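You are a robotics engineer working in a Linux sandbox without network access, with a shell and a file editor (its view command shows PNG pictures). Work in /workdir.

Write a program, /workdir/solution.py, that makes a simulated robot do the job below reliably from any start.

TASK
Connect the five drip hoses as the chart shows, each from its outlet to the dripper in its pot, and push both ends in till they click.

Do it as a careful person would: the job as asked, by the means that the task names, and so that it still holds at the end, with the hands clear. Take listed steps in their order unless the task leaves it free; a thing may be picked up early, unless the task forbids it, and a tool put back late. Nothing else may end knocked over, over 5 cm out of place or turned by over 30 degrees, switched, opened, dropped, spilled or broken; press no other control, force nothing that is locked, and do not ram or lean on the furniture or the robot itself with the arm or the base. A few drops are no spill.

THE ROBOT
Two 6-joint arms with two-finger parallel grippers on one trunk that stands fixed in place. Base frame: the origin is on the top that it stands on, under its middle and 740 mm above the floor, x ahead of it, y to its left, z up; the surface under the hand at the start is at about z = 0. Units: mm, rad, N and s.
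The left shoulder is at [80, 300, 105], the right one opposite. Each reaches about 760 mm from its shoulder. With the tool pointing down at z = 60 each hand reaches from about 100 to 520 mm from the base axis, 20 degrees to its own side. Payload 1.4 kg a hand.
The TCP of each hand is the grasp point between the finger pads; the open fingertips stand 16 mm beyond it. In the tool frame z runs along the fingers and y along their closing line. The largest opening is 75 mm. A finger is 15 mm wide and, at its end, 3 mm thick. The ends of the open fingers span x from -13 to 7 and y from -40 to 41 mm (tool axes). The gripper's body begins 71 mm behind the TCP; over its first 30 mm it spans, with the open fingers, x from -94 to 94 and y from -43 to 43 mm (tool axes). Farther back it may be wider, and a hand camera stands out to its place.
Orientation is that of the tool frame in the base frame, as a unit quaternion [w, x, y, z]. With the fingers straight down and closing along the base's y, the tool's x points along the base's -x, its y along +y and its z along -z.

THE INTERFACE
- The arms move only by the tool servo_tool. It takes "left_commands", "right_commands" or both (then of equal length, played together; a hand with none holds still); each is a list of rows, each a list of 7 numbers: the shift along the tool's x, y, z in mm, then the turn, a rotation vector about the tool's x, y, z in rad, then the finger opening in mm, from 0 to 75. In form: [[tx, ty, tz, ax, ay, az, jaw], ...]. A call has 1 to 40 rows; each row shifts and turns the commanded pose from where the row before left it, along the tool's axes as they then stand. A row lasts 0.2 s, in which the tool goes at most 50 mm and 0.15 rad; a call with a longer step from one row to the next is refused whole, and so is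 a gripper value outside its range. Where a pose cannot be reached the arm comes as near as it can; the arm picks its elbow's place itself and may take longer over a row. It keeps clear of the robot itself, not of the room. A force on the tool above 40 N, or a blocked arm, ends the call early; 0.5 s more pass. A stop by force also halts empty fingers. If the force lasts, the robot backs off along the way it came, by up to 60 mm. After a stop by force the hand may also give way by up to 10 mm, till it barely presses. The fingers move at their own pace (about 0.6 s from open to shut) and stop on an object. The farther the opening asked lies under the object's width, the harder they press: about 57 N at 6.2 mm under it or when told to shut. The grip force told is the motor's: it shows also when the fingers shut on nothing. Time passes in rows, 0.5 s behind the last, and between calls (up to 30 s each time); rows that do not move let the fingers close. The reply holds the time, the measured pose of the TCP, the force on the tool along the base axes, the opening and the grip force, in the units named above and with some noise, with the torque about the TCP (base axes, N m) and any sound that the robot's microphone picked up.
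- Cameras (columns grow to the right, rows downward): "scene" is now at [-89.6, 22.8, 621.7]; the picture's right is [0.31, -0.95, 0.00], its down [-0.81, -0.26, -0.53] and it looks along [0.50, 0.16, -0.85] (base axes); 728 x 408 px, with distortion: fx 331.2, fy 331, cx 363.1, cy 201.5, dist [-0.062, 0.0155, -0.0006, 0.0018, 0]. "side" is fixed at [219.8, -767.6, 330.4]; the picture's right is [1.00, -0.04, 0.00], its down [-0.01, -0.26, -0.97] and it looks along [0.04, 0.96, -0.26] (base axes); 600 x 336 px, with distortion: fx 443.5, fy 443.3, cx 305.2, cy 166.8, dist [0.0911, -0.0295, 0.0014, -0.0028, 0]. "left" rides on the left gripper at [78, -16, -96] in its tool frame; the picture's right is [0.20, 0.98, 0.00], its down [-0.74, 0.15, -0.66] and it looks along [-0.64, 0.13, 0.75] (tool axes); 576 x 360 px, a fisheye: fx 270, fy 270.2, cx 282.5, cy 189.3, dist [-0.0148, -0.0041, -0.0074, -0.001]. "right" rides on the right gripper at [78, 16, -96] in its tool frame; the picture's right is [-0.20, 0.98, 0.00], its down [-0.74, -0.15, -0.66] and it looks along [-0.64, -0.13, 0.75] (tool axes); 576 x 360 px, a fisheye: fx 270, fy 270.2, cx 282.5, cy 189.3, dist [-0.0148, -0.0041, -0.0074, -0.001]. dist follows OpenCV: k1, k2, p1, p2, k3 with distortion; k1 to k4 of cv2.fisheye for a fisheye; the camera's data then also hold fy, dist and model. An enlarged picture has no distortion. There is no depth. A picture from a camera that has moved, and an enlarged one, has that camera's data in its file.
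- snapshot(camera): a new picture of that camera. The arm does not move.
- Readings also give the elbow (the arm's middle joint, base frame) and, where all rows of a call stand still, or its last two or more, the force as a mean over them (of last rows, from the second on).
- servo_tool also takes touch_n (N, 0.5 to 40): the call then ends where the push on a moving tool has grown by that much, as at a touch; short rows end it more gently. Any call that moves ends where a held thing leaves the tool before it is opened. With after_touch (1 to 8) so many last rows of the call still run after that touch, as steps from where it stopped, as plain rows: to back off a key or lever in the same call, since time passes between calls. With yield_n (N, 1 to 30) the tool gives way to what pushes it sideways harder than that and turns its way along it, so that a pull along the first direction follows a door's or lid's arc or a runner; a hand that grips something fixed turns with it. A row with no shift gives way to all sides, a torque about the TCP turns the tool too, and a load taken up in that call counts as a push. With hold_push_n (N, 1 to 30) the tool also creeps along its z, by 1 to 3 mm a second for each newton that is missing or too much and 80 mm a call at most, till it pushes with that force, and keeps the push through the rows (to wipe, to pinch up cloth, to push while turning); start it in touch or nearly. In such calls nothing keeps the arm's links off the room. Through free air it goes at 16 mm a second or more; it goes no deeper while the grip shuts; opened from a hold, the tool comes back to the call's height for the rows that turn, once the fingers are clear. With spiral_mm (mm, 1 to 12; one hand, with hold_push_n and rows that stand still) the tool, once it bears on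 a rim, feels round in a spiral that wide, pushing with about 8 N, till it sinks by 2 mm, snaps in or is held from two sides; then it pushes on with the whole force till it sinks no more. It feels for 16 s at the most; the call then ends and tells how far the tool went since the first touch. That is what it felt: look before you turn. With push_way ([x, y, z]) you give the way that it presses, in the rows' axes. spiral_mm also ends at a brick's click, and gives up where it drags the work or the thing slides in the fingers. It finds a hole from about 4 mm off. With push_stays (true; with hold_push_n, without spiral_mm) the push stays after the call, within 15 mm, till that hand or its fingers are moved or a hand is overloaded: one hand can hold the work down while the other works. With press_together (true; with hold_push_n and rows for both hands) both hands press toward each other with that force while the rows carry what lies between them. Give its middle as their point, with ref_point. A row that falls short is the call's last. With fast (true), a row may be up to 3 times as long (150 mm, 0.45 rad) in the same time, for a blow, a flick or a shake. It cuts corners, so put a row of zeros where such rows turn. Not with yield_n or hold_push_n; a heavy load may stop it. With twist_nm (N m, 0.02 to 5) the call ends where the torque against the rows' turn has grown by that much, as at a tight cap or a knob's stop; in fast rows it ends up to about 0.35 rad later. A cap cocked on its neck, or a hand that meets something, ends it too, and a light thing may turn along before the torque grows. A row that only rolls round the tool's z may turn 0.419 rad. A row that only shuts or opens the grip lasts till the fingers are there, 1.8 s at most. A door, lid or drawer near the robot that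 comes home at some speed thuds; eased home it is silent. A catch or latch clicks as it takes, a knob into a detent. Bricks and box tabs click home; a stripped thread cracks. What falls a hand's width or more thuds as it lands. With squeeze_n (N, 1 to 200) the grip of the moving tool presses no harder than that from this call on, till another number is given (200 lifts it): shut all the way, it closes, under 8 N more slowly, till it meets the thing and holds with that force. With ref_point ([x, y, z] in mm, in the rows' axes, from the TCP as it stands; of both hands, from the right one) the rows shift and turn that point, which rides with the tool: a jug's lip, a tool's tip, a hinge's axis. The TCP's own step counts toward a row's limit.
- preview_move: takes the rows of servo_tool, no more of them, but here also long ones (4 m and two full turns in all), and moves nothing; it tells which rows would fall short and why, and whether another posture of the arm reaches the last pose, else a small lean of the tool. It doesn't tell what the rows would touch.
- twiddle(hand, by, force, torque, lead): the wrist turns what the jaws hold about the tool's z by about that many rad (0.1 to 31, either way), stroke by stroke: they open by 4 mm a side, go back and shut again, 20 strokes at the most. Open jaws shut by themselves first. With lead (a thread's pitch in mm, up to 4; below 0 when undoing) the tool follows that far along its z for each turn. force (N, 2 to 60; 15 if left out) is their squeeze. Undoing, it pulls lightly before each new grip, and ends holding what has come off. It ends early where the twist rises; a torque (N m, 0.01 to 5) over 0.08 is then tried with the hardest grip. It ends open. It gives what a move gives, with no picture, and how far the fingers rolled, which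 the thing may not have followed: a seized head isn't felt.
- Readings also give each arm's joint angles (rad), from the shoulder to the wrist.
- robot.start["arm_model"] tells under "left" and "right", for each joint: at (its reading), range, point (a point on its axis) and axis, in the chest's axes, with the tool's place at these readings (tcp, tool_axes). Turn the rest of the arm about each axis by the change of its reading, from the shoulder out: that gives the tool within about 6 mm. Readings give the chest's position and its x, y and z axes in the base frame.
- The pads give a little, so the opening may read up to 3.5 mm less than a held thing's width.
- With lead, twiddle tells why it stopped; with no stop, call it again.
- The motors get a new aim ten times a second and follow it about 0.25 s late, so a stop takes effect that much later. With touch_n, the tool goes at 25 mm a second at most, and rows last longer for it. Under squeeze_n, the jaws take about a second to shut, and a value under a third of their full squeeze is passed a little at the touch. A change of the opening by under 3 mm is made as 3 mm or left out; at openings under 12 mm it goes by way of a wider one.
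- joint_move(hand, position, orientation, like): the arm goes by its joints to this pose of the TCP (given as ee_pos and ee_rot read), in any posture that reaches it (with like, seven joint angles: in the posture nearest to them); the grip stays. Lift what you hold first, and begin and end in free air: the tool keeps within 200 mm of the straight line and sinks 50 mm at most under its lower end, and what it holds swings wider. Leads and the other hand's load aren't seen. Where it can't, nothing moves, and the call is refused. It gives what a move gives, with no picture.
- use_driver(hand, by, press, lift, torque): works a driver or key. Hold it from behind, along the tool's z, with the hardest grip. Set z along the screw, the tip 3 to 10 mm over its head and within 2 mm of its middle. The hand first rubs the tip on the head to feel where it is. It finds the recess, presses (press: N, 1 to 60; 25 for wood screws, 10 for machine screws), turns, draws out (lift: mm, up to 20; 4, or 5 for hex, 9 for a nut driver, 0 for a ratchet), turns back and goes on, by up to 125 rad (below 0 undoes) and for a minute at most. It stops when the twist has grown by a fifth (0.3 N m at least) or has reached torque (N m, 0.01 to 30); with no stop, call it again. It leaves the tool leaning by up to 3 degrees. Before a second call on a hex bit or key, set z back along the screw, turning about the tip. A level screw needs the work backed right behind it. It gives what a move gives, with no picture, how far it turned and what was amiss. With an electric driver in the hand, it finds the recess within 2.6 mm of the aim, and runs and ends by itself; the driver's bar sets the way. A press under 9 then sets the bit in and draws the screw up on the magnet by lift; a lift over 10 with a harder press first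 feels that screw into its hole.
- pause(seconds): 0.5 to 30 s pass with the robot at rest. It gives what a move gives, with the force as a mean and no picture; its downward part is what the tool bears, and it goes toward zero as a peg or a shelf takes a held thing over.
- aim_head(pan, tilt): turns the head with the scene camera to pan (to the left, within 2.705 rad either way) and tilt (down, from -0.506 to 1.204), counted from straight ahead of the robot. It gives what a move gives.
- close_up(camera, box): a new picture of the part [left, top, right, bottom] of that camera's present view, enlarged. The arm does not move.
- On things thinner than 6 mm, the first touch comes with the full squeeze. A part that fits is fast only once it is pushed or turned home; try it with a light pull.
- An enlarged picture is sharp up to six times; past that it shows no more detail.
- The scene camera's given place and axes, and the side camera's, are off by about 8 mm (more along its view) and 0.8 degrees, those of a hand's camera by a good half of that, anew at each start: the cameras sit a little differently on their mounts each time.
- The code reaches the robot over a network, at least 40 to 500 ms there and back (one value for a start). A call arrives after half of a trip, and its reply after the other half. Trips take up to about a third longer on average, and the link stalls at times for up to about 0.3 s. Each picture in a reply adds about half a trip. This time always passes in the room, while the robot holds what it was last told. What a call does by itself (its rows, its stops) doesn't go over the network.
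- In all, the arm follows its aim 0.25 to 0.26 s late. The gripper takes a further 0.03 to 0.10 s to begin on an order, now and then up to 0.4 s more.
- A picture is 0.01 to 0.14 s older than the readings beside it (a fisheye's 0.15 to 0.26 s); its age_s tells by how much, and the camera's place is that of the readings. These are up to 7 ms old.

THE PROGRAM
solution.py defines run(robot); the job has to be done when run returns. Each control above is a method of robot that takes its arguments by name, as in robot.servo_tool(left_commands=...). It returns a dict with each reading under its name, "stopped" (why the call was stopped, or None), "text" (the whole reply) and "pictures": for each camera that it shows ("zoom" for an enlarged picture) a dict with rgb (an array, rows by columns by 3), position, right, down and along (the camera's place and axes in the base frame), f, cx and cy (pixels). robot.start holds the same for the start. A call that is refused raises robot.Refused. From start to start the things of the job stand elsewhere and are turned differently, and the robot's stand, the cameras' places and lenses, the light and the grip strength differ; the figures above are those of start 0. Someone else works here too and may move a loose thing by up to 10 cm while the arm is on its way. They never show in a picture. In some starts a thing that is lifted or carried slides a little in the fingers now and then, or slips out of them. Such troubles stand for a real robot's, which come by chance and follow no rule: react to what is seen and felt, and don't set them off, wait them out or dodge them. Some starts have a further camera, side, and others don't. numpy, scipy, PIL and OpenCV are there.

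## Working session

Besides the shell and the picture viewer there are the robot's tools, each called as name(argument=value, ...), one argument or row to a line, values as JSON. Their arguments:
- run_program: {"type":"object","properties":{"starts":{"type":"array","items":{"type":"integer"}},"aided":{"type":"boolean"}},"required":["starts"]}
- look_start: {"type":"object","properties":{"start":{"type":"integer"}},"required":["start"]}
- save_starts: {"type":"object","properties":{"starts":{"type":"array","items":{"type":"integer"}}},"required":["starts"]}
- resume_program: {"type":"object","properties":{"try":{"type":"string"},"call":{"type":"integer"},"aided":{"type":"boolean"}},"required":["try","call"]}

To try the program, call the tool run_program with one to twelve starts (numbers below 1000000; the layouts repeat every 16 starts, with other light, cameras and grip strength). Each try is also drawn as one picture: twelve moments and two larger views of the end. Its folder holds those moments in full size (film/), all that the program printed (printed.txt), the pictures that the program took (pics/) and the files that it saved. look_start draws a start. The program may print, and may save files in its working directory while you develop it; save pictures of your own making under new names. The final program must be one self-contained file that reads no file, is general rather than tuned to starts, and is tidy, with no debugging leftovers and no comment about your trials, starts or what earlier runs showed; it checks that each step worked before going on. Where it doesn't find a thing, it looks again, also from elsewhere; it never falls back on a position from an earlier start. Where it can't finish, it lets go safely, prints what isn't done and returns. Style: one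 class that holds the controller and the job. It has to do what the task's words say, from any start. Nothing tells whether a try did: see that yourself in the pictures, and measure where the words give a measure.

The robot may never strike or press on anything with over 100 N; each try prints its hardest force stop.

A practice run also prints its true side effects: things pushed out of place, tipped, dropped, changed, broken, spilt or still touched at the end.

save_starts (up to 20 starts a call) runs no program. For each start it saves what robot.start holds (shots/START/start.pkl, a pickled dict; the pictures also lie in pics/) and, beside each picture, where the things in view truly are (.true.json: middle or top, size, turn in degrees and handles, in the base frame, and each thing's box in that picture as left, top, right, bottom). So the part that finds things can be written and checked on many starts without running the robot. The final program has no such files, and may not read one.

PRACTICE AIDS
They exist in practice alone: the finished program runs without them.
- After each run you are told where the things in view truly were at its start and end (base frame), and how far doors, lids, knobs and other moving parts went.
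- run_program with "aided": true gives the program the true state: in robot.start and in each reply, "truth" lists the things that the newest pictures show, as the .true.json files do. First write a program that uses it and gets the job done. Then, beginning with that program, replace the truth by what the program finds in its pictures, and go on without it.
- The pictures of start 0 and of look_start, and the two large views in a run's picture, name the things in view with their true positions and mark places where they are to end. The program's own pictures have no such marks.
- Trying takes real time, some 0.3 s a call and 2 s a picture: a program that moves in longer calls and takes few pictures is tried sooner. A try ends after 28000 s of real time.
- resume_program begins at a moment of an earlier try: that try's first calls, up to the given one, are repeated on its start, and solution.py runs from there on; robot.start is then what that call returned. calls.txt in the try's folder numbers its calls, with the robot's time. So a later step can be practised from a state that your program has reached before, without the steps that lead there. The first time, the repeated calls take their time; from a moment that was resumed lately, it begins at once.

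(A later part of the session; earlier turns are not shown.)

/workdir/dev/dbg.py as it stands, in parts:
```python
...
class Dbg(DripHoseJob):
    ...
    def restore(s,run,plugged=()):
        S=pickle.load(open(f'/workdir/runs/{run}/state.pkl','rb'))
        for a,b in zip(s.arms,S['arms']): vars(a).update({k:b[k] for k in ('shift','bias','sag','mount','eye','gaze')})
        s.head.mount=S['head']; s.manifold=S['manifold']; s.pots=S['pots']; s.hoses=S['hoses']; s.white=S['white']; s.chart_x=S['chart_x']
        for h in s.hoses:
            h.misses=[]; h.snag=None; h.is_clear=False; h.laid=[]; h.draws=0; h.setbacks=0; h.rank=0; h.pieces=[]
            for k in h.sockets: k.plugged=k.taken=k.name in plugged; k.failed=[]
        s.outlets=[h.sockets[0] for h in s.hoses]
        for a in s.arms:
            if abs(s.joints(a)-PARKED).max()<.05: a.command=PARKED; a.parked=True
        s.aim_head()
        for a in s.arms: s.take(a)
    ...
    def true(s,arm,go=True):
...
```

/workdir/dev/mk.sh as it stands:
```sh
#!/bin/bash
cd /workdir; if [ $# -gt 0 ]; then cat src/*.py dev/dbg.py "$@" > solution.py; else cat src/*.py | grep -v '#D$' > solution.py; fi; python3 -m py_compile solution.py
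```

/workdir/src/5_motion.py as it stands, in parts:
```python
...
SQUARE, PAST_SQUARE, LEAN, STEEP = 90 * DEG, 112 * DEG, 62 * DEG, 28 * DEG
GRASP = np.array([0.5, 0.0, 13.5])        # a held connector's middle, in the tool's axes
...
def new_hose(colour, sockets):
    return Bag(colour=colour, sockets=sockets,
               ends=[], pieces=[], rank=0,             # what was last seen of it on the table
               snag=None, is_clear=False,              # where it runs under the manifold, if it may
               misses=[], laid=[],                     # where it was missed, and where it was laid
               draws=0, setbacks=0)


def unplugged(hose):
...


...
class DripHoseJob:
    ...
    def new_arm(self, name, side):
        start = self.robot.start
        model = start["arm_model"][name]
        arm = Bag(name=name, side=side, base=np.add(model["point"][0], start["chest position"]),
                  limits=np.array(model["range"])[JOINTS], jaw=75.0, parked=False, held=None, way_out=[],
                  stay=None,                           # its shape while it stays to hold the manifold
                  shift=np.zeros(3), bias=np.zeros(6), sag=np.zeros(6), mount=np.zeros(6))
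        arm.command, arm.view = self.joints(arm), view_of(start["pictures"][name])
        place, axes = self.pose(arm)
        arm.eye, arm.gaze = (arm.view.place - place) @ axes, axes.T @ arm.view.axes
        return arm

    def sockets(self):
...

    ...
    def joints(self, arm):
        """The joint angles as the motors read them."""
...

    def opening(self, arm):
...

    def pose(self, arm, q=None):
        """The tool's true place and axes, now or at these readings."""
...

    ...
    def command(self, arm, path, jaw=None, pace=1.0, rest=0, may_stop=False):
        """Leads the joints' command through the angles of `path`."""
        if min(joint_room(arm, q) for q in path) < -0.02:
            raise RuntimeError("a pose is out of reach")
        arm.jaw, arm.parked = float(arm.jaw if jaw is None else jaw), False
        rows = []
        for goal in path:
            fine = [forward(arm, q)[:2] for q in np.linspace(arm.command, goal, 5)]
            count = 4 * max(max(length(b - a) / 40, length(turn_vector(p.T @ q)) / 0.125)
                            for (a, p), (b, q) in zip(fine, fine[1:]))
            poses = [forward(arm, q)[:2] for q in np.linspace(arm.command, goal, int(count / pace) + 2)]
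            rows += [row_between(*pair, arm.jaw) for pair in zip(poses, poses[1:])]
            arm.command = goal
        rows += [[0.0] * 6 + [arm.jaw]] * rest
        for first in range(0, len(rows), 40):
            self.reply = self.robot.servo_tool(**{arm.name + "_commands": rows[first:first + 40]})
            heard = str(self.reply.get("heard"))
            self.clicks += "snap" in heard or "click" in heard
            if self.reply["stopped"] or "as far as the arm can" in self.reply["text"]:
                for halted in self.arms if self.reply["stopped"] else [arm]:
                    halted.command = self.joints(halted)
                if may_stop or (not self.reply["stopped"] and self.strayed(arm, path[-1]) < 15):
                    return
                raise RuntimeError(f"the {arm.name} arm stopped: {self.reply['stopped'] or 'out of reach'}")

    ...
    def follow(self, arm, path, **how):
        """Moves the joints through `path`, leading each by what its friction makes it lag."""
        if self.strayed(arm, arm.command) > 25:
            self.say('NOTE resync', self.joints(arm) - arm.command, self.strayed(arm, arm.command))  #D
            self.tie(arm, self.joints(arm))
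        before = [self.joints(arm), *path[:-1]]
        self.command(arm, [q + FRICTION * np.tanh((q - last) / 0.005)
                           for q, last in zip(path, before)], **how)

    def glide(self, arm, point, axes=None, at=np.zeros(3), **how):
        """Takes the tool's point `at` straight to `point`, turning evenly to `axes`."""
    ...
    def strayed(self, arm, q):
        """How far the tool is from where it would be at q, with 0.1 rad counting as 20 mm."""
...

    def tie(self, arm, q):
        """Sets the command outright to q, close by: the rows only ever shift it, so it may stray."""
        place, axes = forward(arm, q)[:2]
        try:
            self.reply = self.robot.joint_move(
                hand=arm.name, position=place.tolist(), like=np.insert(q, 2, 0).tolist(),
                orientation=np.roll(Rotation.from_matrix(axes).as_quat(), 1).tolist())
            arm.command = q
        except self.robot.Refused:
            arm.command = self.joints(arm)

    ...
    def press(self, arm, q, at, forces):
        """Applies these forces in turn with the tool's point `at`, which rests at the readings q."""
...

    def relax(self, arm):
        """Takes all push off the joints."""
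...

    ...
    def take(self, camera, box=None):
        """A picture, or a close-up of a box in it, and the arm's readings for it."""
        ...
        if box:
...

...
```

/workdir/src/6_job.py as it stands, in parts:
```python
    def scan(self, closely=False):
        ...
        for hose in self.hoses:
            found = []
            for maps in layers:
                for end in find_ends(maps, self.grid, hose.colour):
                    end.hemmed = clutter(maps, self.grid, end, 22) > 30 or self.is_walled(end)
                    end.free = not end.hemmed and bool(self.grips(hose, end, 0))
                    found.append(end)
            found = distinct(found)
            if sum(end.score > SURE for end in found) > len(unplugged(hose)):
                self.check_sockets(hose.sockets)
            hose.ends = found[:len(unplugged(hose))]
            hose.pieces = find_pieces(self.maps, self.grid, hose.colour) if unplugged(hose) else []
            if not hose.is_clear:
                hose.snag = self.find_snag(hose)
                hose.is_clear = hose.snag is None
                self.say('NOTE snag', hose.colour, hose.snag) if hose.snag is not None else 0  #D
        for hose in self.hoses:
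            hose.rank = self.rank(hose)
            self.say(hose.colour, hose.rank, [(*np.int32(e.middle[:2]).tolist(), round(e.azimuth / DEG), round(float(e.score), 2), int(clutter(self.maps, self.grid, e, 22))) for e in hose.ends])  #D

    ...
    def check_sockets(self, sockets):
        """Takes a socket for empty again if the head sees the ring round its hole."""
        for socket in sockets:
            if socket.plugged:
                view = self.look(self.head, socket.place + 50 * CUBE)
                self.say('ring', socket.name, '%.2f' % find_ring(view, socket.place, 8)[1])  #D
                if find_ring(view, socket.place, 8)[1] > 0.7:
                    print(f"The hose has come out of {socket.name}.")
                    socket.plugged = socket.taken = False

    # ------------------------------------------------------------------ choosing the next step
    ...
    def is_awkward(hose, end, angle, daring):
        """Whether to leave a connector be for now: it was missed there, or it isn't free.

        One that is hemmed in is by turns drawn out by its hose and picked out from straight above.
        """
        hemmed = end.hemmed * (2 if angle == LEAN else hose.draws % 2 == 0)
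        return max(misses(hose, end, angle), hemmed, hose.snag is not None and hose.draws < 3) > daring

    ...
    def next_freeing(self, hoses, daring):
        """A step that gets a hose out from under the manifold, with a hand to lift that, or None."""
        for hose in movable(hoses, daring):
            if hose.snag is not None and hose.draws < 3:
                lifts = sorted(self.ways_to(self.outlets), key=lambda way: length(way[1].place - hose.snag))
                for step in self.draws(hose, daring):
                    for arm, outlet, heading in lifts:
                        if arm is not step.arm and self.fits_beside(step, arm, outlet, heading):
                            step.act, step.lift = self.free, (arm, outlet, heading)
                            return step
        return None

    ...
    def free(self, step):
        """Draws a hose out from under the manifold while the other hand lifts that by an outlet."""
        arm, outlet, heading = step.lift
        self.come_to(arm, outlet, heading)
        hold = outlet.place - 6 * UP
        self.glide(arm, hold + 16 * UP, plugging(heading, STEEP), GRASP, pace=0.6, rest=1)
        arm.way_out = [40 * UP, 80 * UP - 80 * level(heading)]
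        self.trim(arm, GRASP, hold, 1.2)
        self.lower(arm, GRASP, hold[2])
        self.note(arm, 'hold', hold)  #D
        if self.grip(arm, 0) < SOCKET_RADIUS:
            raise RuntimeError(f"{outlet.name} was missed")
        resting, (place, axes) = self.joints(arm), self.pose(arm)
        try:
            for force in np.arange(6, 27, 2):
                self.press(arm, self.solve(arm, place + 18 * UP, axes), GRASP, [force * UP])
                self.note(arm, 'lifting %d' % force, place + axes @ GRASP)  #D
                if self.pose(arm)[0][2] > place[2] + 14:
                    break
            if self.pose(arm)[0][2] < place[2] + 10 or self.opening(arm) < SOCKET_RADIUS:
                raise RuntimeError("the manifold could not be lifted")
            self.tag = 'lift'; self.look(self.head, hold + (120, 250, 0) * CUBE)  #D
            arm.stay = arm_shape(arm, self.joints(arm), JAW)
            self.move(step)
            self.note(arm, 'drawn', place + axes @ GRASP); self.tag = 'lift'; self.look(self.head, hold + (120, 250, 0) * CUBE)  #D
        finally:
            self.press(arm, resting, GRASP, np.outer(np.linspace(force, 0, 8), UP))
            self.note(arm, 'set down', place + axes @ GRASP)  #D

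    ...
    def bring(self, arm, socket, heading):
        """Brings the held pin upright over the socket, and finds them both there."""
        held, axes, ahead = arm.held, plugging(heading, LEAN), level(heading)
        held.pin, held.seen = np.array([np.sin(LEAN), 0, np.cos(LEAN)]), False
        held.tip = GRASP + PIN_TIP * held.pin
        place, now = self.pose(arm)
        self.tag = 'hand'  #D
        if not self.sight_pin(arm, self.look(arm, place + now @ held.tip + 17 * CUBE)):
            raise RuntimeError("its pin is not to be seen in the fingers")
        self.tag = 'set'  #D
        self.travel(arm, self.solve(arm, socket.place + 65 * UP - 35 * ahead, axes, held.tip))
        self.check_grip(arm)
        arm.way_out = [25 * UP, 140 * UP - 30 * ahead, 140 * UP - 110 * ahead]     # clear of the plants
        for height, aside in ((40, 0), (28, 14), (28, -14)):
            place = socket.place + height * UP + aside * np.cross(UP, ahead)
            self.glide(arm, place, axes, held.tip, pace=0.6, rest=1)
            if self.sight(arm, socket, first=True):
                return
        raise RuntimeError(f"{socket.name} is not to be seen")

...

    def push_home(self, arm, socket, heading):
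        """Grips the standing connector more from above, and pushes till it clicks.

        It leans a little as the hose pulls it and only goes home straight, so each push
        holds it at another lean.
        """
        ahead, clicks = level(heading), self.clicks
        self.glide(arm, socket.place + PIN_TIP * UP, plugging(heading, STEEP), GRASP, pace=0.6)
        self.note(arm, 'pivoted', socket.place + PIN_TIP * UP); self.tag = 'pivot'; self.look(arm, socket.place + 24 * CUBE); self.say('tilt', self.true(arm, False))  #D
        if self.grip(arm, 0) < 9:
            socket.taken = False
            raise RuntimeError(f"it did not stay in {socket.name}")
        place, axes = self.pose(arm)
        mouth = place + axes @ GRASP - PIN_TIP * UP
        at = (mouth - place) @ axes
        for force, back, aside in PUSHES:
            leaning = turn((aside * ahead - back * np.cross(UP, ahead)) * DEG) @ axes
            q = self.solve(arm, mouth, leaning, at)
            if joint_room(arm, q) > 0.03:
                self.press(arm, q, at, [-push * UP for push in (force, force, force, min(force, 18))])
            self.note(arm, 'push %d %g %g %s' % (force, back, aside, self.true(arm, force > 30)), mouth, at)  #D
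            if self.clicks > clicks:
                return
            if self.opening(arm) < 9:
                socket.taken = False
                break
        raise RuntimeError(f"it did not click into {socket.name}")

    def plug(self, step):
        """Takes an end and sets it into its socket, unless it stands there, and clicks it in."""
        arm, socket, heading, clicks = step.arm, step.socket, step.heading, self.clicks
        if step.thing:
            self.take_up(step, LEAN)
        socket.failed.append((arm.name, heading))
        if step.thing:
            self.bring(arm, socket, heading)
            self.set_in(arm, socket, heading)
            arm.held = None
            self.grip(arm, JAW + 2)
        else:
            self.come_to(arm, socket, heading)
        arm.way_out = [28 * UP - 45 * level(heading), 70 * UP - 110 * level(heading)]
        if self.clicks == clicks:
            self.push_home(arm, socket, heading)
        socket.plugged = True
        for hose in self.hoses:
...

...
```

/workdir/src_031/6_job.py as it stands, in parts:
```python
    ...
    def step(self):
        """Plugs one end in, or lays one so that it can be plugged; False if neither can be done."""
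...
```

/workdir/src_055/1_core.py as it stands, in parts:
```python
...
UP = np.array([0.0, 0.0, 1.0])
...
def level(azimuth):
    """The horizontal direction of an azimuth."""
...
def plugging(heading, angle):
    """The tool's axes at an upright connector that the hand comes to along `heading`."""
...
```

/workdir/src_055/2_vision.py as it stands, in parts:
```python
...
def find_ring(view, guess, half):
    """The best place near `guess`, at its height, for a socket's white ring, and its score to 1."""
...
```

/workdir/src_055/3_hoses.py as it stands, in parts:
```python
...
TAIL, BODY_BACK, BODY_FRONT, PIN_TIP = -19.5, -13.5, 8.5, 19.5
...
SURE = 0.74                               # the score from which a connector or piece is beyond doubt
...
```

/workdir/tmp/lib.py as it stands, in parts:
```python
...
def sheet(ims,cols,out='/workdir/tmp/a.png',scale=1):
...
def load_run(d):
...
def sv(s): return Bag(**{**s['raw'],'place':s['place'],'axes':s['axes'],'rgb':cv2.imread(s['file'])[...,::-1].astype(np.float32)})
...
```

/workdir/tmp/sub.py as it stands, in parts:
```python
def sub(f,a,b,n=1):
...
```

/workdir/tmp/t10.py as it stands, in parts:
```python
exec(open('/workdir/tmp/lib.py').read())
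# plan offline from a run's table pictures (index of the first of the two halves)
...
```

View /workdir/runs/058_start284/film.png

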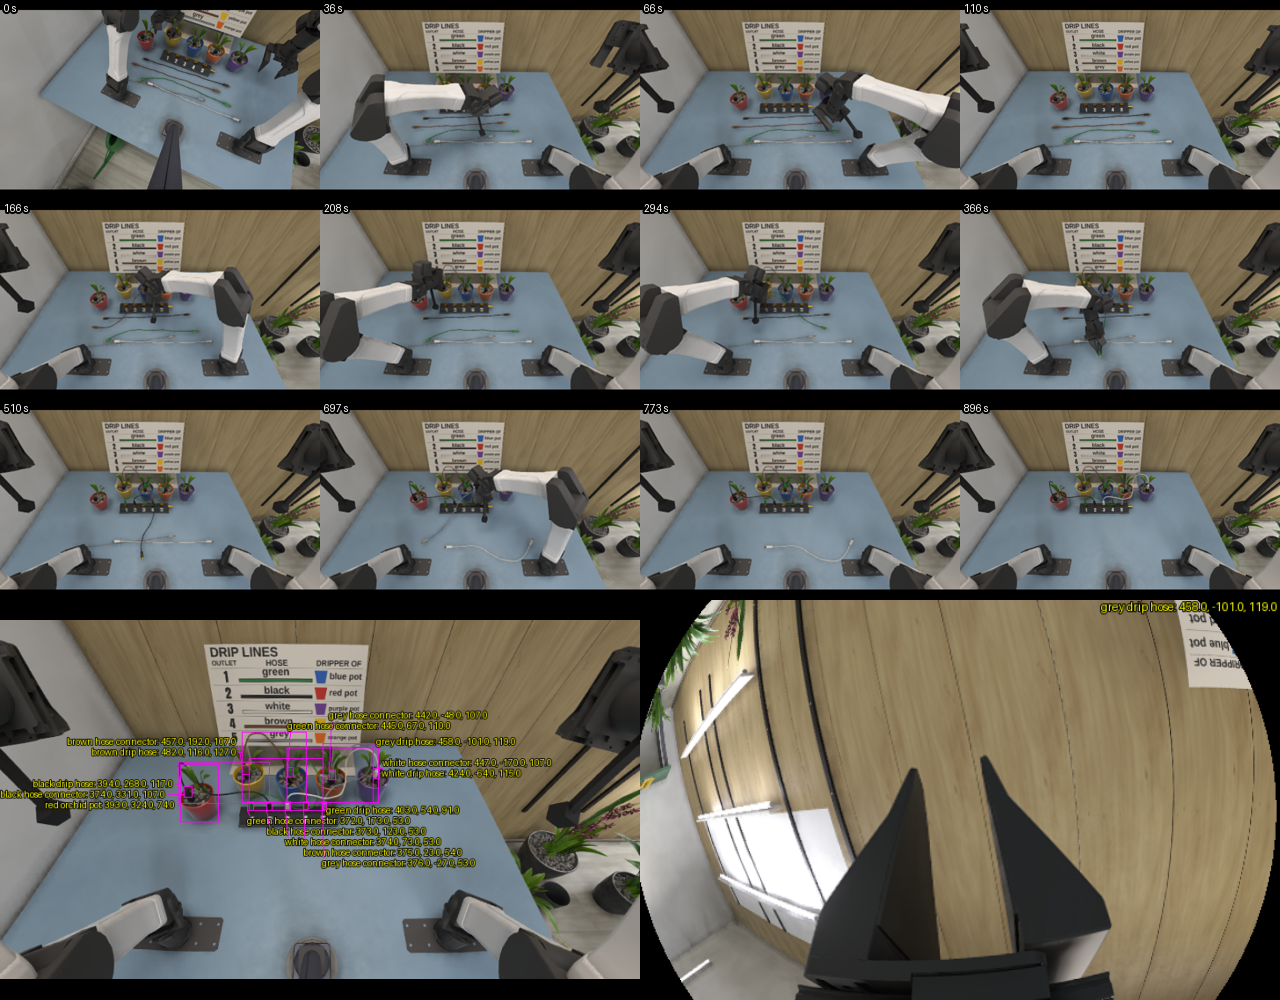

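```bash
cd /workdir && cat > tmp/t21.py <<'E'
import re,glob,numpy as np,collections
D=collections.defaultdict(list)
for f in sorted(glob.glob('/workdir/runs/0[45][0-9]_*/log.txt')):
    T=open(f).read()
    for blk in re.split(r'\n(?=\[\d+ \d+\] == )',T):
        h=blk.split('\n')[0]
        if 'PLUG' not in h or 'snap' not in blk: continue
        P=re.findall(r'\] push (\d+) .*?off \[([^]]*)\] w \S+ F \[([^]]*)\]',blk)
        if not P: continue
        z=[float(p[1].split()[2]) for p in P]; F=[float(p[2].split(',')[2]) for p in P]
        name=re.search(r'PLUG (outlet \d|the \w+ pot)',h)[1]
        D[name].append((z[-1],z[-1]-z[0],F[-1],len(P),f.split('/')[3]))
for k in sorted(D):
    a=np.array([r[:4] for r in D[k]]); m=a[:,2]>8
    print(k,len(a),'z',np.percentile(a[m,0],[0,10,50,90,100]).round(1),'dz',np.percentile(a[m,1],[0,10,50,90,100]).round(1),'pushes',a[:,3].mean().round(1))
for k in sorted(D):
    for r in D[k]:
        if r[2]>8 and (r[1]>-4.3 or r[0]>-8.3): print(k,*np.round(r[:4],1),r[4])
E
python3 tmp/t21.py
```

```text
outlet 1 57 z [-12.4 -11.6 -10.3  -8.9  -8.3] dz [-6.8 -6.3 -5.4 -4.7 -3.9] pushes 3.2
outlet 2 53 z [-12.6 -11.8 -10.3  -9.1  -7.9] dz [-7.3 -5.9 -5.3 -4.6 -4.2] pushes 3.0
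outlet 3 56 z [-12.6 -11.3 -10.3  -9.   -8.3] dz [-7.8 -6.5 -5.4 -4.6 -4.2] pushes 3.5
outlet 4 58 z [-12.7 -11.5 -10.   -8.5  -6.8] dz [-7.5 -6.3 -5.3 -4.5 -4.3] pushes 2.8
outlet 5 57 z [-12.1 -11.8 -10.6  -8.9  -7.8] dz [-7.3 -6.5 -5.3 -4.6 -4.1] pushes 2.7
the blue pot 55 z [-12.4 -11.8 -10.3  -9.2  -7.6] dz [-7.5 -6.  -5.2 -4.6 -3.2] pushes 3.6
the orange pot 55 z [-13.7 -11.8 -10.2  -8.9  -7.8] dz [-7.6 -5.8 -5.3 -4.6 -4.2] pushes 3.0
the purple pot 56 z [-11.8 -11.   -9.4  -8.4  -7.7] dz [-6.7 -5.7 -5.3 -4.8 -4.2] pushes 3.0
the red pot 47 z [-11.4 -10.6  -9.8  -8.7  -7.2] dz [-6.8 -6.1 -5.3 -4.9 -4.1] pushes 3.3
the yellow pot 59 z [-13.1 -11.7 -10.   -9.1  -7.9] dz [-6.5 -5.9 -5.4 -4.6 -3.8] pushes 3.2
outlet 1 -9.1 -4.0 15.8 2.0 041_start126
outlet 1 -9.1 -3.9 14.9 8.0 055_start256
outlet 2 -7.9 -4.2 16.5 2.0 054_start250
outlet 3 -11.0 -4.2 15.7 2.0 058_start289
outlet 3 -9.0 -4.2 15.2 2.0 058_start306
outlet 4 -8.0 -4.9 15.4 2.0 052_start234
outlet 4 -8.2 -5.3 13.6 5.0 054_start250
outlet 4 -6.8 -4.4 16.2 2.0 055_start266
outlet 4 -7.3 -4.5 14.7 2.0 058_start282
outlet 5 -8.8 -4.1 14.3 3.0 042_start181
outlet 5 -8.1 -4.8 12.9 2.0 051_start218
outlet 5 -8.1 -5.5 13.4 2.0 052_start234
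outlet 5 -7.8 -5.1 14.3 2.0 055_start266
outlet 5 -7.9 -4.5 13.0 2.0 058_start282
the blue pot -8.7 -4.2 15.2 2.0 042_start181
the blue pot -9.2 -4.3 15.7 2.0 052_start223
the blue pot -7.9 -5.1 18.0 2.0 054_start250
the blue pot -7.6 -3.2 15.5 2.0 058_start284
the blue pot -8.8 -4.2 15.2 7.0 058_start306
the orange pot -10.4 -4.2 15.6 4.0 041_start126
the orange pot -7.8 -4.6 15.7 3.0 056_start290
the purple pot -7.7 -5.2 13.8 2.0 040_start109
the purple pot -8.0 -5.4 13.7 2.0 041_start109
the purple pot -8.6 -4.2 13.7 2.0 056_start272
the purple pot -8.0 -4.9 14.2 2.0 058_start282
the red pot -7.2 -4.1 12.8 8.0 052_start220
the red pot -8.1 -4.7 15.5 2.0 057_start263
the red pot -7.7 -4.8 11.7 2.0 058_start282
the yellow pot -8.1 -4.2 17.6 4.0 054_start239
the yellow pot -7.9 -3.8 16.3 3.0 055_start256
```

```bash
cd /workdir && cat dev/x12.py dev/x7.py; sed -n 226,233p runs/058_start284/calls.txt | cut -c1-150
```

```text
def run(robot):
    g=Dbg(robot); g.restore('046_start194'); g.manifold=None
    g.place_manifold(digit_row(g.look(g.head,np.array([318,71,0])+(110,220,0)*CUBE)))
    g.maxfail=1; g.nstep=19
    try: g.connect_all()
    except Exception: g.say(traceback.format_exc()); print(traceback.format_exc()[-300:])
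    g.dump()
def run(robot):
    g=Dbg(robot)
    try: g.run()
    except Exception: g.say(traceback.format_exc()); print(traceback.format_exc()[-300:])
    g.dump()
226 391.0 s close_up
227 393.1 s servo_tool
228 395.2 s servo_tool
229 397.6 s servo_tool
230 399.1 s servo_tool
231 400.8 s servo_tool
232 403.3 s servo_tool
233 406.7 s servo_tool
```

```bash
cd /workdir && cat > dev/x14.py <<'E'
def run(robot):
    g=Dbg(robot); g.restore('058_start284'); arm=g.arms[0]; arm.jaw=0.0
    def show(tag):
        g.take(arm); p,R=g.pose(arm); print(tag,g.true(arm),(p+R@GRASP).round(1),g.reply['left_wrist_force'],g.clicks)
    try:
        show('start'); g.tie(arm,g.joints(arm)); show('tied')
        q=g.joints(arm); at=GRASP
        for f in (-4,-7,10,16,22,28,28,33,-4,-7):
            g.press(arm,q,at,[-f*UP]*3); show('f %d'%f)
        g.relax(arm); show('relaxed')
    except Exception: print(traceback.format_exc()[-300:])
E
dev/mk.sh dev/x14.py
```

```text
(no output)
```

resume_program(
  try="058_start284",
  call=229,
  aided=true,
)

```text
start 284: the program ran to its end; ended at 427 s after 42 calls; force stops 0; side effects: dl green hose b is still touched; dl green hose is still touched; picture: runs/059_start284/film.png
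truly, at the start (base frame, mm): green drip hose middle [231.0, 28.0, 3.0]; green hose connector middle [178.0, 240.0, 6.0], turned -141.0 degrees; green hose connector middle [230.0, -197.0, 6.0], turned 176.0 degrees; black drip hose middle [317.0, 57.0, 3.0]; black hose connector middle [302.0, 283.0, 6.0], turned -177.0 degrees; black hose connector middle [332.0, -169.0, 6.0], turned -177.0 degrees; white drip hose middle [174.0, -31.0, 3.0]; white hose connector middle [174.0, 195.0, 6.0], turned -177.0 degrees; white hose connector middle [176.0, -258.0, 6.0], turned 179.0 degrees; brown drip hose middle [264.0, 96.0, 3.0]; brown hose connector middle [248.0, 322.0, 6.0], turned -178.0 degrees; brown hose connector middle [280.0, -130.0, 6.0], turned -179.0 degrees; grey drip hose middle [171.0, 152.0, 3.0]; grey hose connector middle [140.0, 377.0, 6.0], turned -174.0 degrees; grey hose connector middle [203.0, -72.0, 6.0], turned -174.0 degrees; yellow orchid pot middle [478.0, 192.0, 74.0], turned -87.0 degrees
truly, at the end (base frame, mm): green drip hose middle [409.0, 57.0, 92.0]; green hose connector middle [372.0, 173.0, 53.0], turned -10.0 degrees; green hose connector middle [443.0, 67.0, 110.0], turned 170.0 degrees; black drip hose middle [317.0, 57.0, 3.0]; black hose connector middle [302.0, 283.0, 6.0], turned -176.0 degrees; black hose connector middle [332.0, -169.0, 6.0], turned -176.0 degrees; white drip hose middle [174.0, -31.0, 3.0]; white hose connector middle [174.0, 195.0, 6.0], turned -177.0 degrees; white hose connector middle [176.0, -258.0, 6.0], turned -179.0 degrees; brown drip hose middle [481.0, 116.0, 128.0]; brown hose connector middle [457.0, 192.0, 107.0], turned -10.0 degrees; brown hose connector middle [375.0, 23.0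, 54.0], turned -170.0 degrees; grey drip hose middle [171.0, 152.0, 3.0]; grey hose connector middle [140.0, 377.0, 6.0], turned -172.0 degrees; grey hose connector middle [203.0, -72.0, 6.0], turned -172.0 degrees; blue orchid pot middle [463.0, 67.0, 75.0], turned -90.0 degrees
start [(1, [445.0, 67.0, 109.0])] [445.6  72.6 106.4] [1.7, -1.0, 15.8] 0
tied [(1, [445.0, 67.0, 110.0])] [448.   71.1 110.8] [1.5, -1.8, 0.9] 0
f -4 [(1, [445.0, 67.0, 110.0])] [448.5  71.5 111.4] [-2.2, 0.6, -3.7] 0
f -7 [(1, [445.0, 67.0, 111.0])] [449.3  70.7 113.3] [0.6, 0.3, -4.2] 0
f 10 [(0, [442.0, 67.0, 110.0])] [445.5  71.9 109.2] [-0.4, -0.6, 10.4] 0
f 16 [(0, [442.0, 67.0, 110.0])] [444.   72.6 107.7] [-2.7, 2.2, 15.3] 0
f 22 [(0, [443.0, 67.0, 109.0])] [442.5  73.5 104.8] [-0.4, 0.4, 20.3] 0
f 28 [(0, [443.0, 67.0, 109.0])] [440.9  73.3  98.7] [-0.8, -0.6, 23.1] 0
f 28 [(0, [443.0, 67.0, 109.0])] [441.1  73.8  98.8] [0.6, -0.2, 24.1] 0
f 33 [(1, [442.0, 67.0, 109.0])] [441.   74.7  98. ] [0.9, -0.7, 31.0] 0
f -4 [(1, [443.0, 67.0, 109.0])] [446.7  71.6 110.1] [-0.4, 0.6, -2.8] 0
f -7 [(1, [445.0, 67.0, 111.0])] [449.   71.1 112.7] [1.1, 0.0, -4.1] 0
relaxed [(1, [443.0, 67.0, 110.0])] [446.4  70.8 111.2] [-0.4, -0.7, 0.6] 0
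```

```bash
cd /workdir && grep -B2 -A3 'left the tool' runs/05[5-8]*/log.txt | cut -c1-190 | sed 's/runs.//; s/.log.txt//' | head -70; grep -h 'shut [0-9]\{1,2\}\.[0-9] off' runs/05[6-8]*/log.txt | awk '$4<30' | cut -c1-80
```

```text
056_start272-[401 633] seen [0.6 0.2 0. ] 0.0 1.00 clutter 0.0
056_start272-[407 639] down off [-1.4  2.1 -3.2] w 15.0 F [1.0, -0.4, 7.0]
056_start272:[408 639] !! servo_tool stopped in row 2 (left hand): the held thing left the tool; the commanded pose is now the measured one None
056_start272:[408 641] FAIL The grey hose the left arm stopped: stopped in row 2 (left hand): the held thing left the tool; the commanded pose is now the measured one
056_start272-[414 650] digits [-0.5  0.1  0. ]
056_start272-[416 650] green 0 []
056_start272-[416 650] black 0 []
--
056_start274-[62 131] seen [ 2.  -0.2  0. ] 0.0 1.00 clutter 100.0
056_start274-[72 142] down off [-1.7  2.1 -5.8] w 15.4 F [-4.0, 2.0, 2.5]
056_start274:[73 142] !! servo_tool stopped in row 2 (left hand): the held thing left the tool; the commanded pose is now the measured one None
056_start274:[73 144] FAIL The green hose the left arm stopped: stopped in row 2 (left hand): the held thing left the tool; the commanded pose is now the measured one
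056_start274-[79 155] digits [-0.1 -0.1  0. ]
056_start274-[81 155] NOTE snag black [308.  -60.7   6. ]
056_start274-[81 155] green -2000 [(268, 166, 90, 1.06, 76), (283, -283, -82, 1.01, 0)]
--
056_start290-[62 128] seen [ 1.3 -0.1  0. ] 0.0 1.00 clutter 107.0
056_start290-[72 138] down off [-1.5  1.  -5.2] w 15.5 F [-1.0, 0.8, 3.1]
056_start290:[73 138] !! servo_tool stopped in row 2 (left hand): the held thing left the tool; the commanded pose is now the measured one None
056_start290:[73 140] FAIL The green hose the left arm stopped: stopped in row 2 (left hand): the held thing left the tool; the commanded pose is now the measured one
056_start290-[79 151] digits [-0.  0.  0.]
056_start290-[81 151] NOTE snag black [308.6 -70.5   6. ]
056_start290-[81 151] green -2000 [(270, 165, 86, 1.07, 85), (284, -285, -83, 1.02, 0)]
--
056_start290-[229 396] seen [ 5.  -0.8  0. ] 0.0 1.00 clutter 0.0
056_start290-[235 402] down off [-1.3 -1.2 -4.5] w 15.2 F [-0.8, -0.5, 1.7]
056_start290:[236 402] !! servo_tool stopped in row 2 (right hand): the held thing left the tool; the commanded pose is now the measured one None
056_start290-[237 406] set down off [ -8.2 -10.5  -4.3] w 18.5 F [1.6, -2.3, 21.0]
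056_start290:[237 406] FAIL The black hose the right arm stopped: stopped in row 2 (right hand): the held thing left the tool; the commanded pose is now the measured one
056_start290-[245 420] NOTE resync [-0.   0.1  0.   0.1 -0.1 -0. ] 60.273877582632004
056_start290-[249 426] digits [  0.3 -11.6   0. ]
056_start290-[251 426] NOTE snag black [ 309.3 -110.6    6. ]
--
058_start277-[272 411] seen [ 2.  -0.2  0. ] -5.0 1.00 clutter 0.0
058_start277-[278 417] down off [-0.7 -0.1 -2.8] w 15.3 F [-0.4, -2.2, 3.9]
058_start277:[279 417] !! servo_tool stopped in row 2 (right hand): the held thing left the tool; the commanded pose is now the measured one None
058_start277-[280 420] shut 11.1 off [ 1. -0. -3.] w 3.1 F [-0.3, 0.4, 0.7]
058_start277-[293 440] digits False
058_start277-[295 440] green 13 [(341, -184, -55, 1.01, 0), (172, 143, 30, 1.01, 43)]
--
058_start280-[318 526] seen [ 3.  -0.2  0. ] 0.0 0.99 clutter 4.0
058_start280-[324 533] down off [-1.6 -0.8 -4.2] w 14.9 F [-0.9, -1.0, 1.6]
058_start280:[325 533] !! servo_tool stopped in row 2 (right hand): the held thing left the tool; the commanded pose is now the measured one None
058_start280-[326 538] shut 51.2 off [-2.  -0.1 -3.8] w 1.4 F [-1.6, -0.8, 0.2]
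058_start280-[326 538] FAIL The black hose it was not taken cleanly
058_start280:[327 538] !! servo_tool stopped in row 1 (right hand): the held thing left the tool; the commanded pose is now the measured one None
058_start280:[327 538] FAIL Backing away the right arm stopped: stopped in row 1 (right hand): the held thing left the tool; the commanded pose is now the measured one
058_start280-[333 548] digits [-0.1 -0.1  0. ]
058_start280-[335 548] green 27 [(294, 174, 104, 1.12, 0), (402, -264, -75, 1.02, 0)]
058_start280-[335 548] black 0 [(225, 190, 117, 1.03, 0), (375, -200, -93, 0.96, 65)]
--
058_start288-[353 570] seen [0.6 0.3 0. ] 0.0 1.00 clutter 0.0
058_start288-[359 576] down off [-1.   1.5 -2.6] w 15.0 F [-1.5, 0.8, 8.3]
058_start288:[360 576] !! servo_tool stopped in row 2 (left hand): the held thing left the tool; the commanded pose is now the measured one None
058_start288-[361 579] shut 11.3 off [-2.6  0.9 -2. ] w 3.1 F [-0.1, 0.0, 1.4]
058_start288-[373 596] digits [-0.2 -0.   0. ]
058_start288-[375 596] green 0 []
--
058_start306-[205 320] seen [ 0.9 -0.5  0. ] 5.0 0.98 clutter 0.0
058_start306-[212 326] down off [ 0.  -2.1 -6.6] w 15.0 F [-0.7, -1.7, 3.0]
058_start306:[213 326] !! servo_tool stopped in row 2 (right hand): the held thing left the tool; the commanded pose is now the measured one None
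058_start306-[214 330] shut 8.6 off [-0.4 -1.7 -6.3] w 3.2 F [-0.6, 1.7, -0.3]
058_start306:[215 330] !! servo_tool stopped in row 1 (right hand): the held thing left the tool; the commanded pose is now the measured one None
058_start306:[215 330] FAIL The grey hose the right arm stopped: stopped in row 1 (right hand): the held thing left the tool; the commanded pose is now the measured one
058_start306-[220 339] digits [-0.  0.  0.]
058_start306-[222 339] green 2 [(268, 50, 67, 1.15, 58), (292, -311, -152, 1.11, 0)]
058_start306-[222 339] black 9 [(261, 189, 100, 1.06, 0), (249, -248, -57, 0.94, 94)]
[347 670] shut 15.8 off [-1.9  1.  -4.2] w 3.4 F [-0.6, 0.3, 3.5]
[308 555] shut 6.2 off [-0.2 -0.8 -5.9] w 3.4 F [-2.0, 0.0, 2.9]
[425 665] shut 8.0 off [-3.   0.5 -3.3] w 3.2 F [-1.0, 1.4, 6.5]
[548 875] shut 9.1 off [ 2.3  1.2 -2.8] w 3.5 F [0.7, -1.0, 8.7]
[187 278] shut 8.8 off [-1.8 -0.6 -4.5] w 3.3 F [-1.7, -0.2, 0.0]
[488 706] shut 8.4 off [ 0.2  1.9 -2.5] w 3.3 F [-1.1, 0.5, 8.3]
[234 410] shut 8.1 off [-2.  -1.8 -6.9] w 3.3 F [-0.3, 0.1, 0.0]
[587 1018] shut 7.7 off [-0.4 -0.  -2.7] w 3.1 F [-0.2, 1.8, 3.7]
[632 1094] shut 6.8 off [-2.  -2.6 -7. ] w 3.1 F [-0.6, -3.1, 1.5]
[278 466] shut 7.5 off [-2.2 -1.4 -5.8] w 3.3 F [0.1, 0.3, 0.3]
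[561 937] shut 6.9 off [-3.4  1.4 -0.3] w 3.3 F [-0.6, 4.9, 2.3]
[501 750] shut 7.4 off [ 0.  -0.9 -5.9] w 3.2 F [-2.2, 0.6, 2.1]
[248 374] shut 16.1 off [-2.2  1.  -5.4] w 5.1 F [-0.4, 0.3, 2.4]
[468 718] shut 8.3 off [ 0.6  1.3 -4.6] w 3.4 F [-1.1, 1.9, 2.5]
[106 174] shut 5.5 off [-2.9  1.2 -4.8] w 3.3 F [-2.4, 1.8, 2.2]
[346 531] shut 7.4 off [ 0.7  0.7 -2. ] w 3.3 F [-1.6, 2.1, 5.5]
[211 348] shut 8.2 off [-3.   0.2 -5.1] w 3.1 F [-2.8, 2.3, 1.1]
[255 383] shut 8.0 off [-2.2 -1.  -2.9] w 3.4 F [-1.5, -2.4, 1.0]
[280 420] shut 11.1 off [ 1. -0. -3.] w 3.1 F [-0.3, 0.4, 0.7]
[406 607] shut 7.9 off [ 4.8  0.9 -1. ] w 3.4 F [0.7, -0.4, 9.4]
[443 690] shut 11.5 off [-1.2  0.9 -0.4] w 3.1 F [0.2, -2.4, 2.8]
[470 727] shut 9.7 off [-1.2 -1.1 -1.9] w 3.2 F [0.4, -0.1, 3.2]
[351 592] shut 7.7 off [ 1.   2.6 -4.1] w 3.6 F [-0.4, 0.5, 3.5]
[205 332] shut 8.3 off [ 0.   0.8 -5.1] w 3.4 F [-1.0, -3.8, 1.8]
[434 677] shut 8.1 off [-2.9 -0.3 -4.7] w 3.4 F [-2.8, -3.4, 2.2]
[674 1050] shut 10.8 off [-0.4  2.2 -4.6] w 3.1 F [-1.2, 0.3, 3.6]
[206 340] shut 8.3 off [-1.3 -0.6 -4.6] w 3.1 F [-1.4, -0.3, 1.3]
[361 579] shut 11.3 off [-2.6  0.9 -2. ] w 3.1 F [-0.1, 0.0, 1.4]
[514 860] shut 9.6 off [-1.3  0.4  0.2] w 3.0 F [-0.6, -3.7, 2.1]
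[223 384] shut 6.4 off [ 0.  -0.8 -5.3] w 3.4 F [-1.8, -1.0, 1.1]
[423 706] shut 6.6 off [-2.9 -0.5 -0.2] w 3.4 F [-1.2, -4.8, 1.7]
[69 120] shut 9.5 off [-1.9  1.7 -7.7] w 3.2 F [-1.0, 1.5, 0.2]
[111 173] shut 8.7 off [-1.8 -1.5 -5.9] w 2.9 F [-0.1, 0.1, 1.1]
[214 330] shut 8.6 off [-0.4 -1.7 -6.3] w 3.2 F [-0.6, 1.7, -0.3]
[234 357] shut 9.0 off [-3.6  1.1  0.4] w 3.2 F [-0.7, 3.3, 2.8]
```

```bash
cd /workdir && for f in runs/05[4-8]*/log.txt; do if grep -q lifting $f; then echo $f; grep 'hold off\|lifting\|set down\|drawn off' $f | awk '{ if ($3=="lifting") printf " L%s:%s", $4, $0 ~ /\]/ ? gensub(/.*off \[ *[^ ]+ +[^ ]+ +([^] ]+) *\].*/,"\\1",1) : ""; else print "\n  " substr($0,1,60)}' | tr '\n' ' ' | sed 's/  */ /g'; echo; fi; done 2>&1 | cut -c1-700
```

```text
runs/054_start242/log.txt
 [386 723] hold off [-0.8 -0.2 1.2] w 30.0 F [-1.7, 0.8, 2.3 L6:3.7 L8:4.4 L10:5. L12:5.5 L14:6.3 L16:6.5 L18:8.3 L20:12.1 L22:17. [412 771] drawn off [ 7.7 -8.8 20.9] w 18.5 F [1.4, -0.6, -1 [414 774] set down off [ 1.9 -5. 1.6] w 18.5 F [3.0, -1.4, [584 1066] hold off [-0.5 -0.6 1.1] w 30.0 F [-1.5, -0.4, 2 L6:3. L8:3.8 L10:4.2 L12:4.5 L14:4.9 L16:6.2 L18:8.5 L20:11.1 L22:15.6 [609 1104] drawn off [ 6.7 -6.2 19.1] w 18.5 F [-0.1, -1.3, [611 1107] set down off [ 5. -8.6 6.8] w 18.5 F [2.4, -1.5 [631 1147] hold off [-1.2 -0.3 3.6] w 30.4 F [-1.2, 1.3, 2. L6:6.9 L8:7.2 L10:7.9 L12:8.7 L14:9.6 L16:10.4 L18:13.8 L20:15.4 [644 1172] set down off [ 3.5 -6. 5.7] w 18.5 F [2.1, -3.7 
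runs/055_start257/log.txt
 [147 260] hold off [-0. -0.8 1.8] w 29.8 F [-2.1, 0.6, 2.9 L6:3.6 L8:6.8 L10:8.2 L12:8.6 L14:12.3 L16:15.2 [168 288] set down off [-1.6 1.2 1.1] w 18.3 F [0.1, 0.1, 
runs/055_start258/log.txt
 [141 276] hold off [-1.1 -0.1 1.7] w 30.0 F [-2.2, 0.9, 2.6 L6:3.1 L8:3.8 L10:4.6 L12:4.9 L14:6.9 L16:7.4 L18:9.8 L20:12.9 L22:17.2 [161 306] set down off [ 1. -4. 1.1] w 18.5 F [0.5, -0.3, 
runs/056_start273/log.txt
 [166 256] hold off [-0.2 -1.1 4. ] w 30.0 F [-0.6, 0.6, 1.8 L6:3.2 L8:3.6 L10:4.6 L12:5.3 L14:5.7 L16:9.2 L18:11.3 L20:15.4 [193 287] drawn off [ 7.1 -6.6 18.4] w 18.3 F [0.3, -0.1, -2 [195 289] set down off [ 5.9 -8. 1.5] w 18.3 F [6.8, -5.2, 
runs/056_start274/log.txt
 [215 385] hold off [ 0.4 -0.8 1.9] w 29.8 F [0.0, 0.6, 2.2] L6:3.6 L8:4.5 L10:5.1 L12:5.4 L14:6.9 L16:10.6 L18:11.6 L20:16.6 [240 420] drawn off [ 4.7 -10.5 20.7] w 18.4 F [1.0, 0.9, [242 423] set down off [ -0.7 -12.2 -0.6] w 18.4 F [-1.1, - 
runs/056_start290/log.txt
 [217 380] hold off [ 0.2 -0.9 1.8] w 30.0 F [-2.2, 3.1, 2.2 L6:4.1 L8:4.6 L10:5.6 L12:5.9 L14:6.8 L16:9.1 L18:12.1 L20:18.4 [237 406] set down off [ -8.2 -10.5 -4.3] w 18.5 F [1.6, -2 [257 441] hold off [ 0.3 -1.2 1.2] w 29.4 F [-1.3, 2.4, 2.6 L6:3.5 L8:4.2 L10:4.9 L12:5.3 L14:6.1 L16:7.6 L18:11.4 L20:17.3 [284 476] drawn off [ 6.6 -10.5 21.4] w 18.5 F [1.2, -0.2, [286 479] set down off [ 1.9 -12.8 -0.2] w 18.5 F [2.4, -5 
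runs/058_start289/log.txt
 [163 288] hold off [-0.7 -0.9 3.6] w 30.2 F [-0.8, 0.4, 1.2 L6:3.5 L8:4.3 L10:6.1 L12:7.8 L14:7.7 L16:9.4 L18:1.5 L20:2.6 L22:19.8 [177 311] set down off [ 3.7 -9.3 5.1] w 18.5 F [4.2, -4.8, [196 346] hold off [ 0.6 -0.4 3.2] w 30.4 F [-0.7, 0.8, 2.1 L6:3.8 L8:3.8 L10:5.1 L12:6.8 L14:9.3 L16:9.7 L18:0.3 L20:1.6 L22:11.1 L24:29.3 [229 395] drawn off [-5.5 -3.1 13.7] w 18.5 F [2.0, -2.5, -1 [231 399] set down off [ 4.1 -15.5 5.7] w 18.5 F [0.7, -4 
runs/058_start306/log.txt
 [89 150] hold off [-0.3 -0.3 2. ] w 30.1 F [-1.3, 1.9, 2.5] L6:3.8 L8:4.2 L10:5.3 L12:5.7 L14:8.2 L16:9.7 L18:13.1 L20:17.4 [117 181] drawn off [ 5.9 -11.2 21.7] w 18.2 F [0.2, 0.9, [119 184] set down off [ 0. -13. -0.1] w 18.2 F [1.4, -4 
```

```bash
cd /workdir && python3 - <<'E'
exec(open('/workdir/tmp/lib.py').read())
S=load_run('/workdir/runs/058_start287')
L=[s for s in S['shots'] if s['n'] in (617,686,771,780,975) or s['tag']=='end']
ims=[]
for s in L:
    im=cv2.imread(s['file']); k=min(500/im.shape[1],400/im.shape[0]); im=cv2.resize(im,None,fx=k,fy=k,interpolation=cv2.INTER_AREA)
    if s['cam']!='scene': im=im[::-1,::-1].copy()
    cv2.putText(im,'%d %s'%(s['n'],s['tag']),(3,14),0,.45,(0,255,255),1); ims.append(im)
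sheet(ims,3)
E
```

```text
(no output)
```

View /workdir/tmp/a.png

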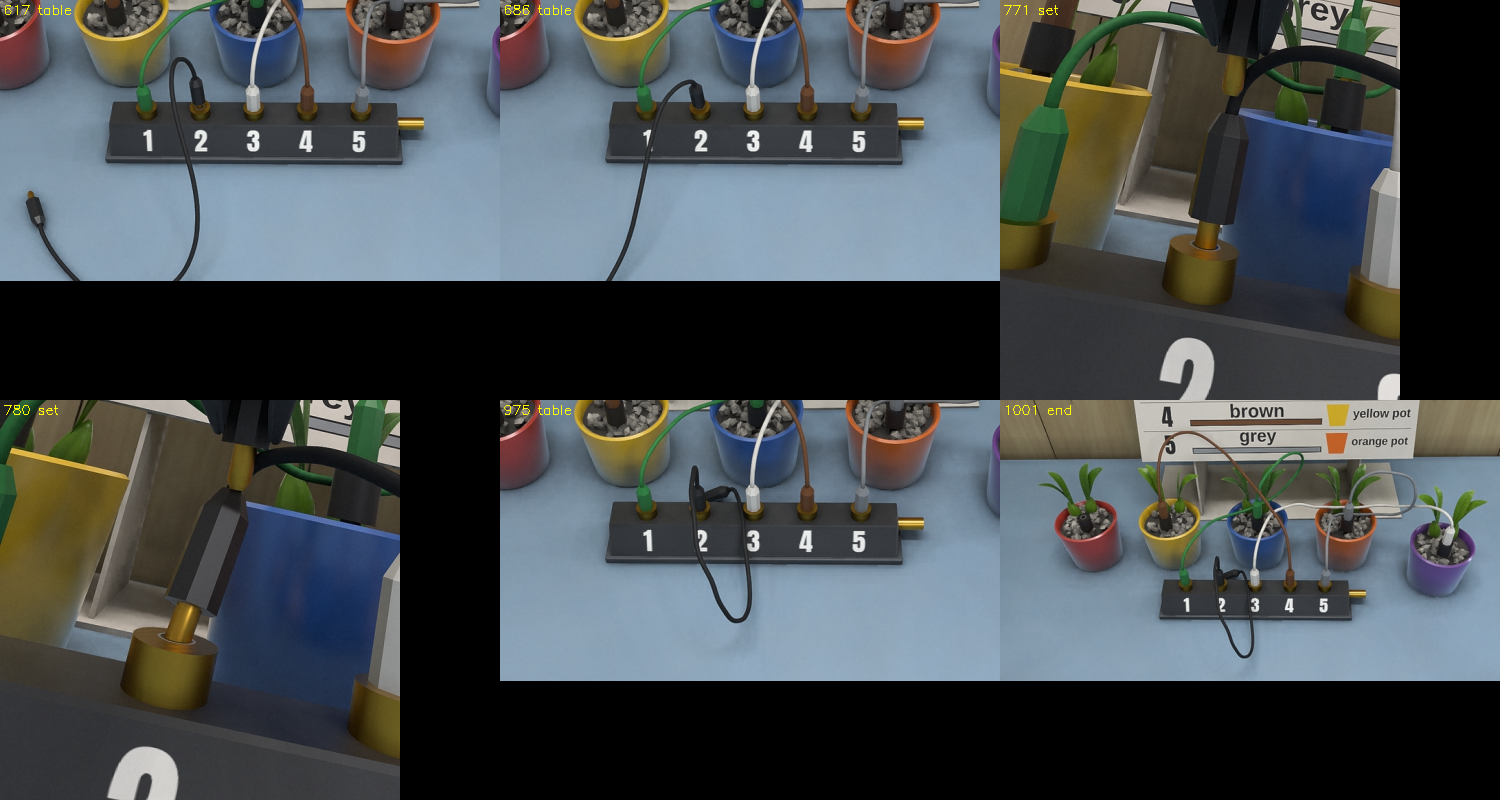

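```bash
cd /workdir && cp -r src src_058 && cat tmp/sub.py && cat > tmp/e1.py <<'E'
exec(open('/workdir/tmp/sub.py').read())
# the command stays within the joints' ranges; after a short row it is tied anew
sub(M,'''        for goal in path:
            fine =''','''        for goal in np.clip(path, *(arm.limits + (0.004, -0.004)).T):
            fine =''')
sub(M,'''                    halted.command = self.joints(halted)
''','''                    halted.command, halted.is_astray = self.joints(halted), not self.reply["stopped"]
''')
sub(M,'''        if self.strayed(arm, arm.command) > 25:
''','''        if arm.is_astray or self.strayed(arm, arm.command) > 25:
''')
sub(M,'''            arm.command = q
        except''','''            arm.command, arm.is_astray = q, False
        except''')
sub(M,'''                  stay=None,                           # its shape while it stays to hold the manifold
''','''                  stay=None,                           # its shape while it stays to hold the manifold
                  is_astray=False,                     # whether a row fell short since the command was set
''')
sub(M,'''               draws=0, setbacks=0)''','''               draws=0, lifts=0, setbacks=0)''')
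sub(J,'hose.snag is not None and hose.draws < 3) > daring','hose.snag is not None and hose.lifts < 3) > daring')
sub(J,'if hose.snag is not None and hose.draws < 3:','if hose.snag is not None and hose.lifts < 3:')
sub(J,'''        arm, outlet, heading = step.lift
        self.come_to''','''        arm, outlet, heading = step.lift
        step.hose.lifts += 1
        self.come_to''')
sub(J,'''            if sum(end.score > SURE for end in found) > len(unplugged(hose)):
                self.check_sockets(hose.sockets)
''','''            if sum(end.score > SURE for end in found) > len(unplugged(hose)):
                self.check_sockets(hose.sockets)
            self.check_sockets(unplugged(hose))
''')
sub(J,'''            if socket.plugged:
                view =''','''            if socket.taken:
                view =''')
sub(J,'''            raise RuntimeError("its pin is not to be seen in the fingers")
''','''            raise RuntimeError("its pin is not to be seen in the fingers")
        if (held.tip - GRASP) @ held.pin < PIN_TIP - 8.5:
            raise RuntimeError("it is held too near its pin")
''')
sub(J,'''    def push_home(self, arm, socket, heading):''','''    def push_home(self, step):''')
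sub(J,'''        ahead, clicks = level(heading), self.clicks
        self.glide(arm, socket.place + PIN_TIP * UP, plugging(heading, STEEP), GRASP, pace=0.6)''','''        arm, socket, ahead, clicks = step.arm, step.socket, level(step.heading), self.clicks
        self.glide(arm, socket.place + PIN_TIP * UP, plugging(step.heading, STEEP), GRASP, pace=0.6)''')
sub(J,'''            socket.taken = False
            raise RuntimeError(f"it did not stay in {socket.name}")''','''            socket.taken = bool(step.thing)            # one that was just set in gets a second try
            raise RuntimeError(f"it was missed in {socket.name}")''')
sub(J,'''            if self.opening(arm) < 9:
                socket.taken = False
                break''','''            if self.opening(arm) < 9:
                break''')
sub(J,'self.push_home(arm, socket, heading)','self.push_home(step)')
sub('/workdir/dev/dbg.py','h.draws=0;','h.draws=0; h.lifts=0;')
E
python3 tmp/e1.py && dev/mk.sh dev/x7.py && cat > tmp/t22.py <<'E'
exec(open('/workdir/tmp/lib.py').read())
S=load_run('/workdir/runs/058_start287')
for s in S['shots']:
    if s['n'] in (446,544,581,617,686,732,794) and s['cam']=='scene':
        print(s['n'],[round(float(find_ring(sv(s),h.sockets[0].place,8)[1]),2) for h in S['hoses']])
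E
python3 tmp/t22.py
```

```text
def sub(f,a,b,n=1):
    s=open(f).read(); assert s.count(a)>=1,(f,a); assert n==0 or s.count(a)==n,(s.count(a),a); open(f,'w').write(s.replace(a,b))
C='/workdir/src/1_core.py'; V='/workdir/src/2_vision.py'; M='/workdir/src/5_motion.py'; J='/workdir/src/6_job.py'; H='/workdir/src/3_hoses.py'; O='/workdir/src/4_outlines.py'
446 [0.14, 1.0, -0.04, 1.0, -0.0]
544 [0.17, 0.85, -0.03, 1.0, -0.02]
581 [0.19, 0.83, -0.01, 0.14, 0.0]
617 [0.15, 0.82, -0.02, 0.09, 0.0]
686 [0.15, 0.23, -0.03, 0.1, -0.0]
732 [0.16, 0.35, -0.02, 0.03, -0.0]
794 [0.19, 0.36, -0.03, 0.06, 0.0]
```

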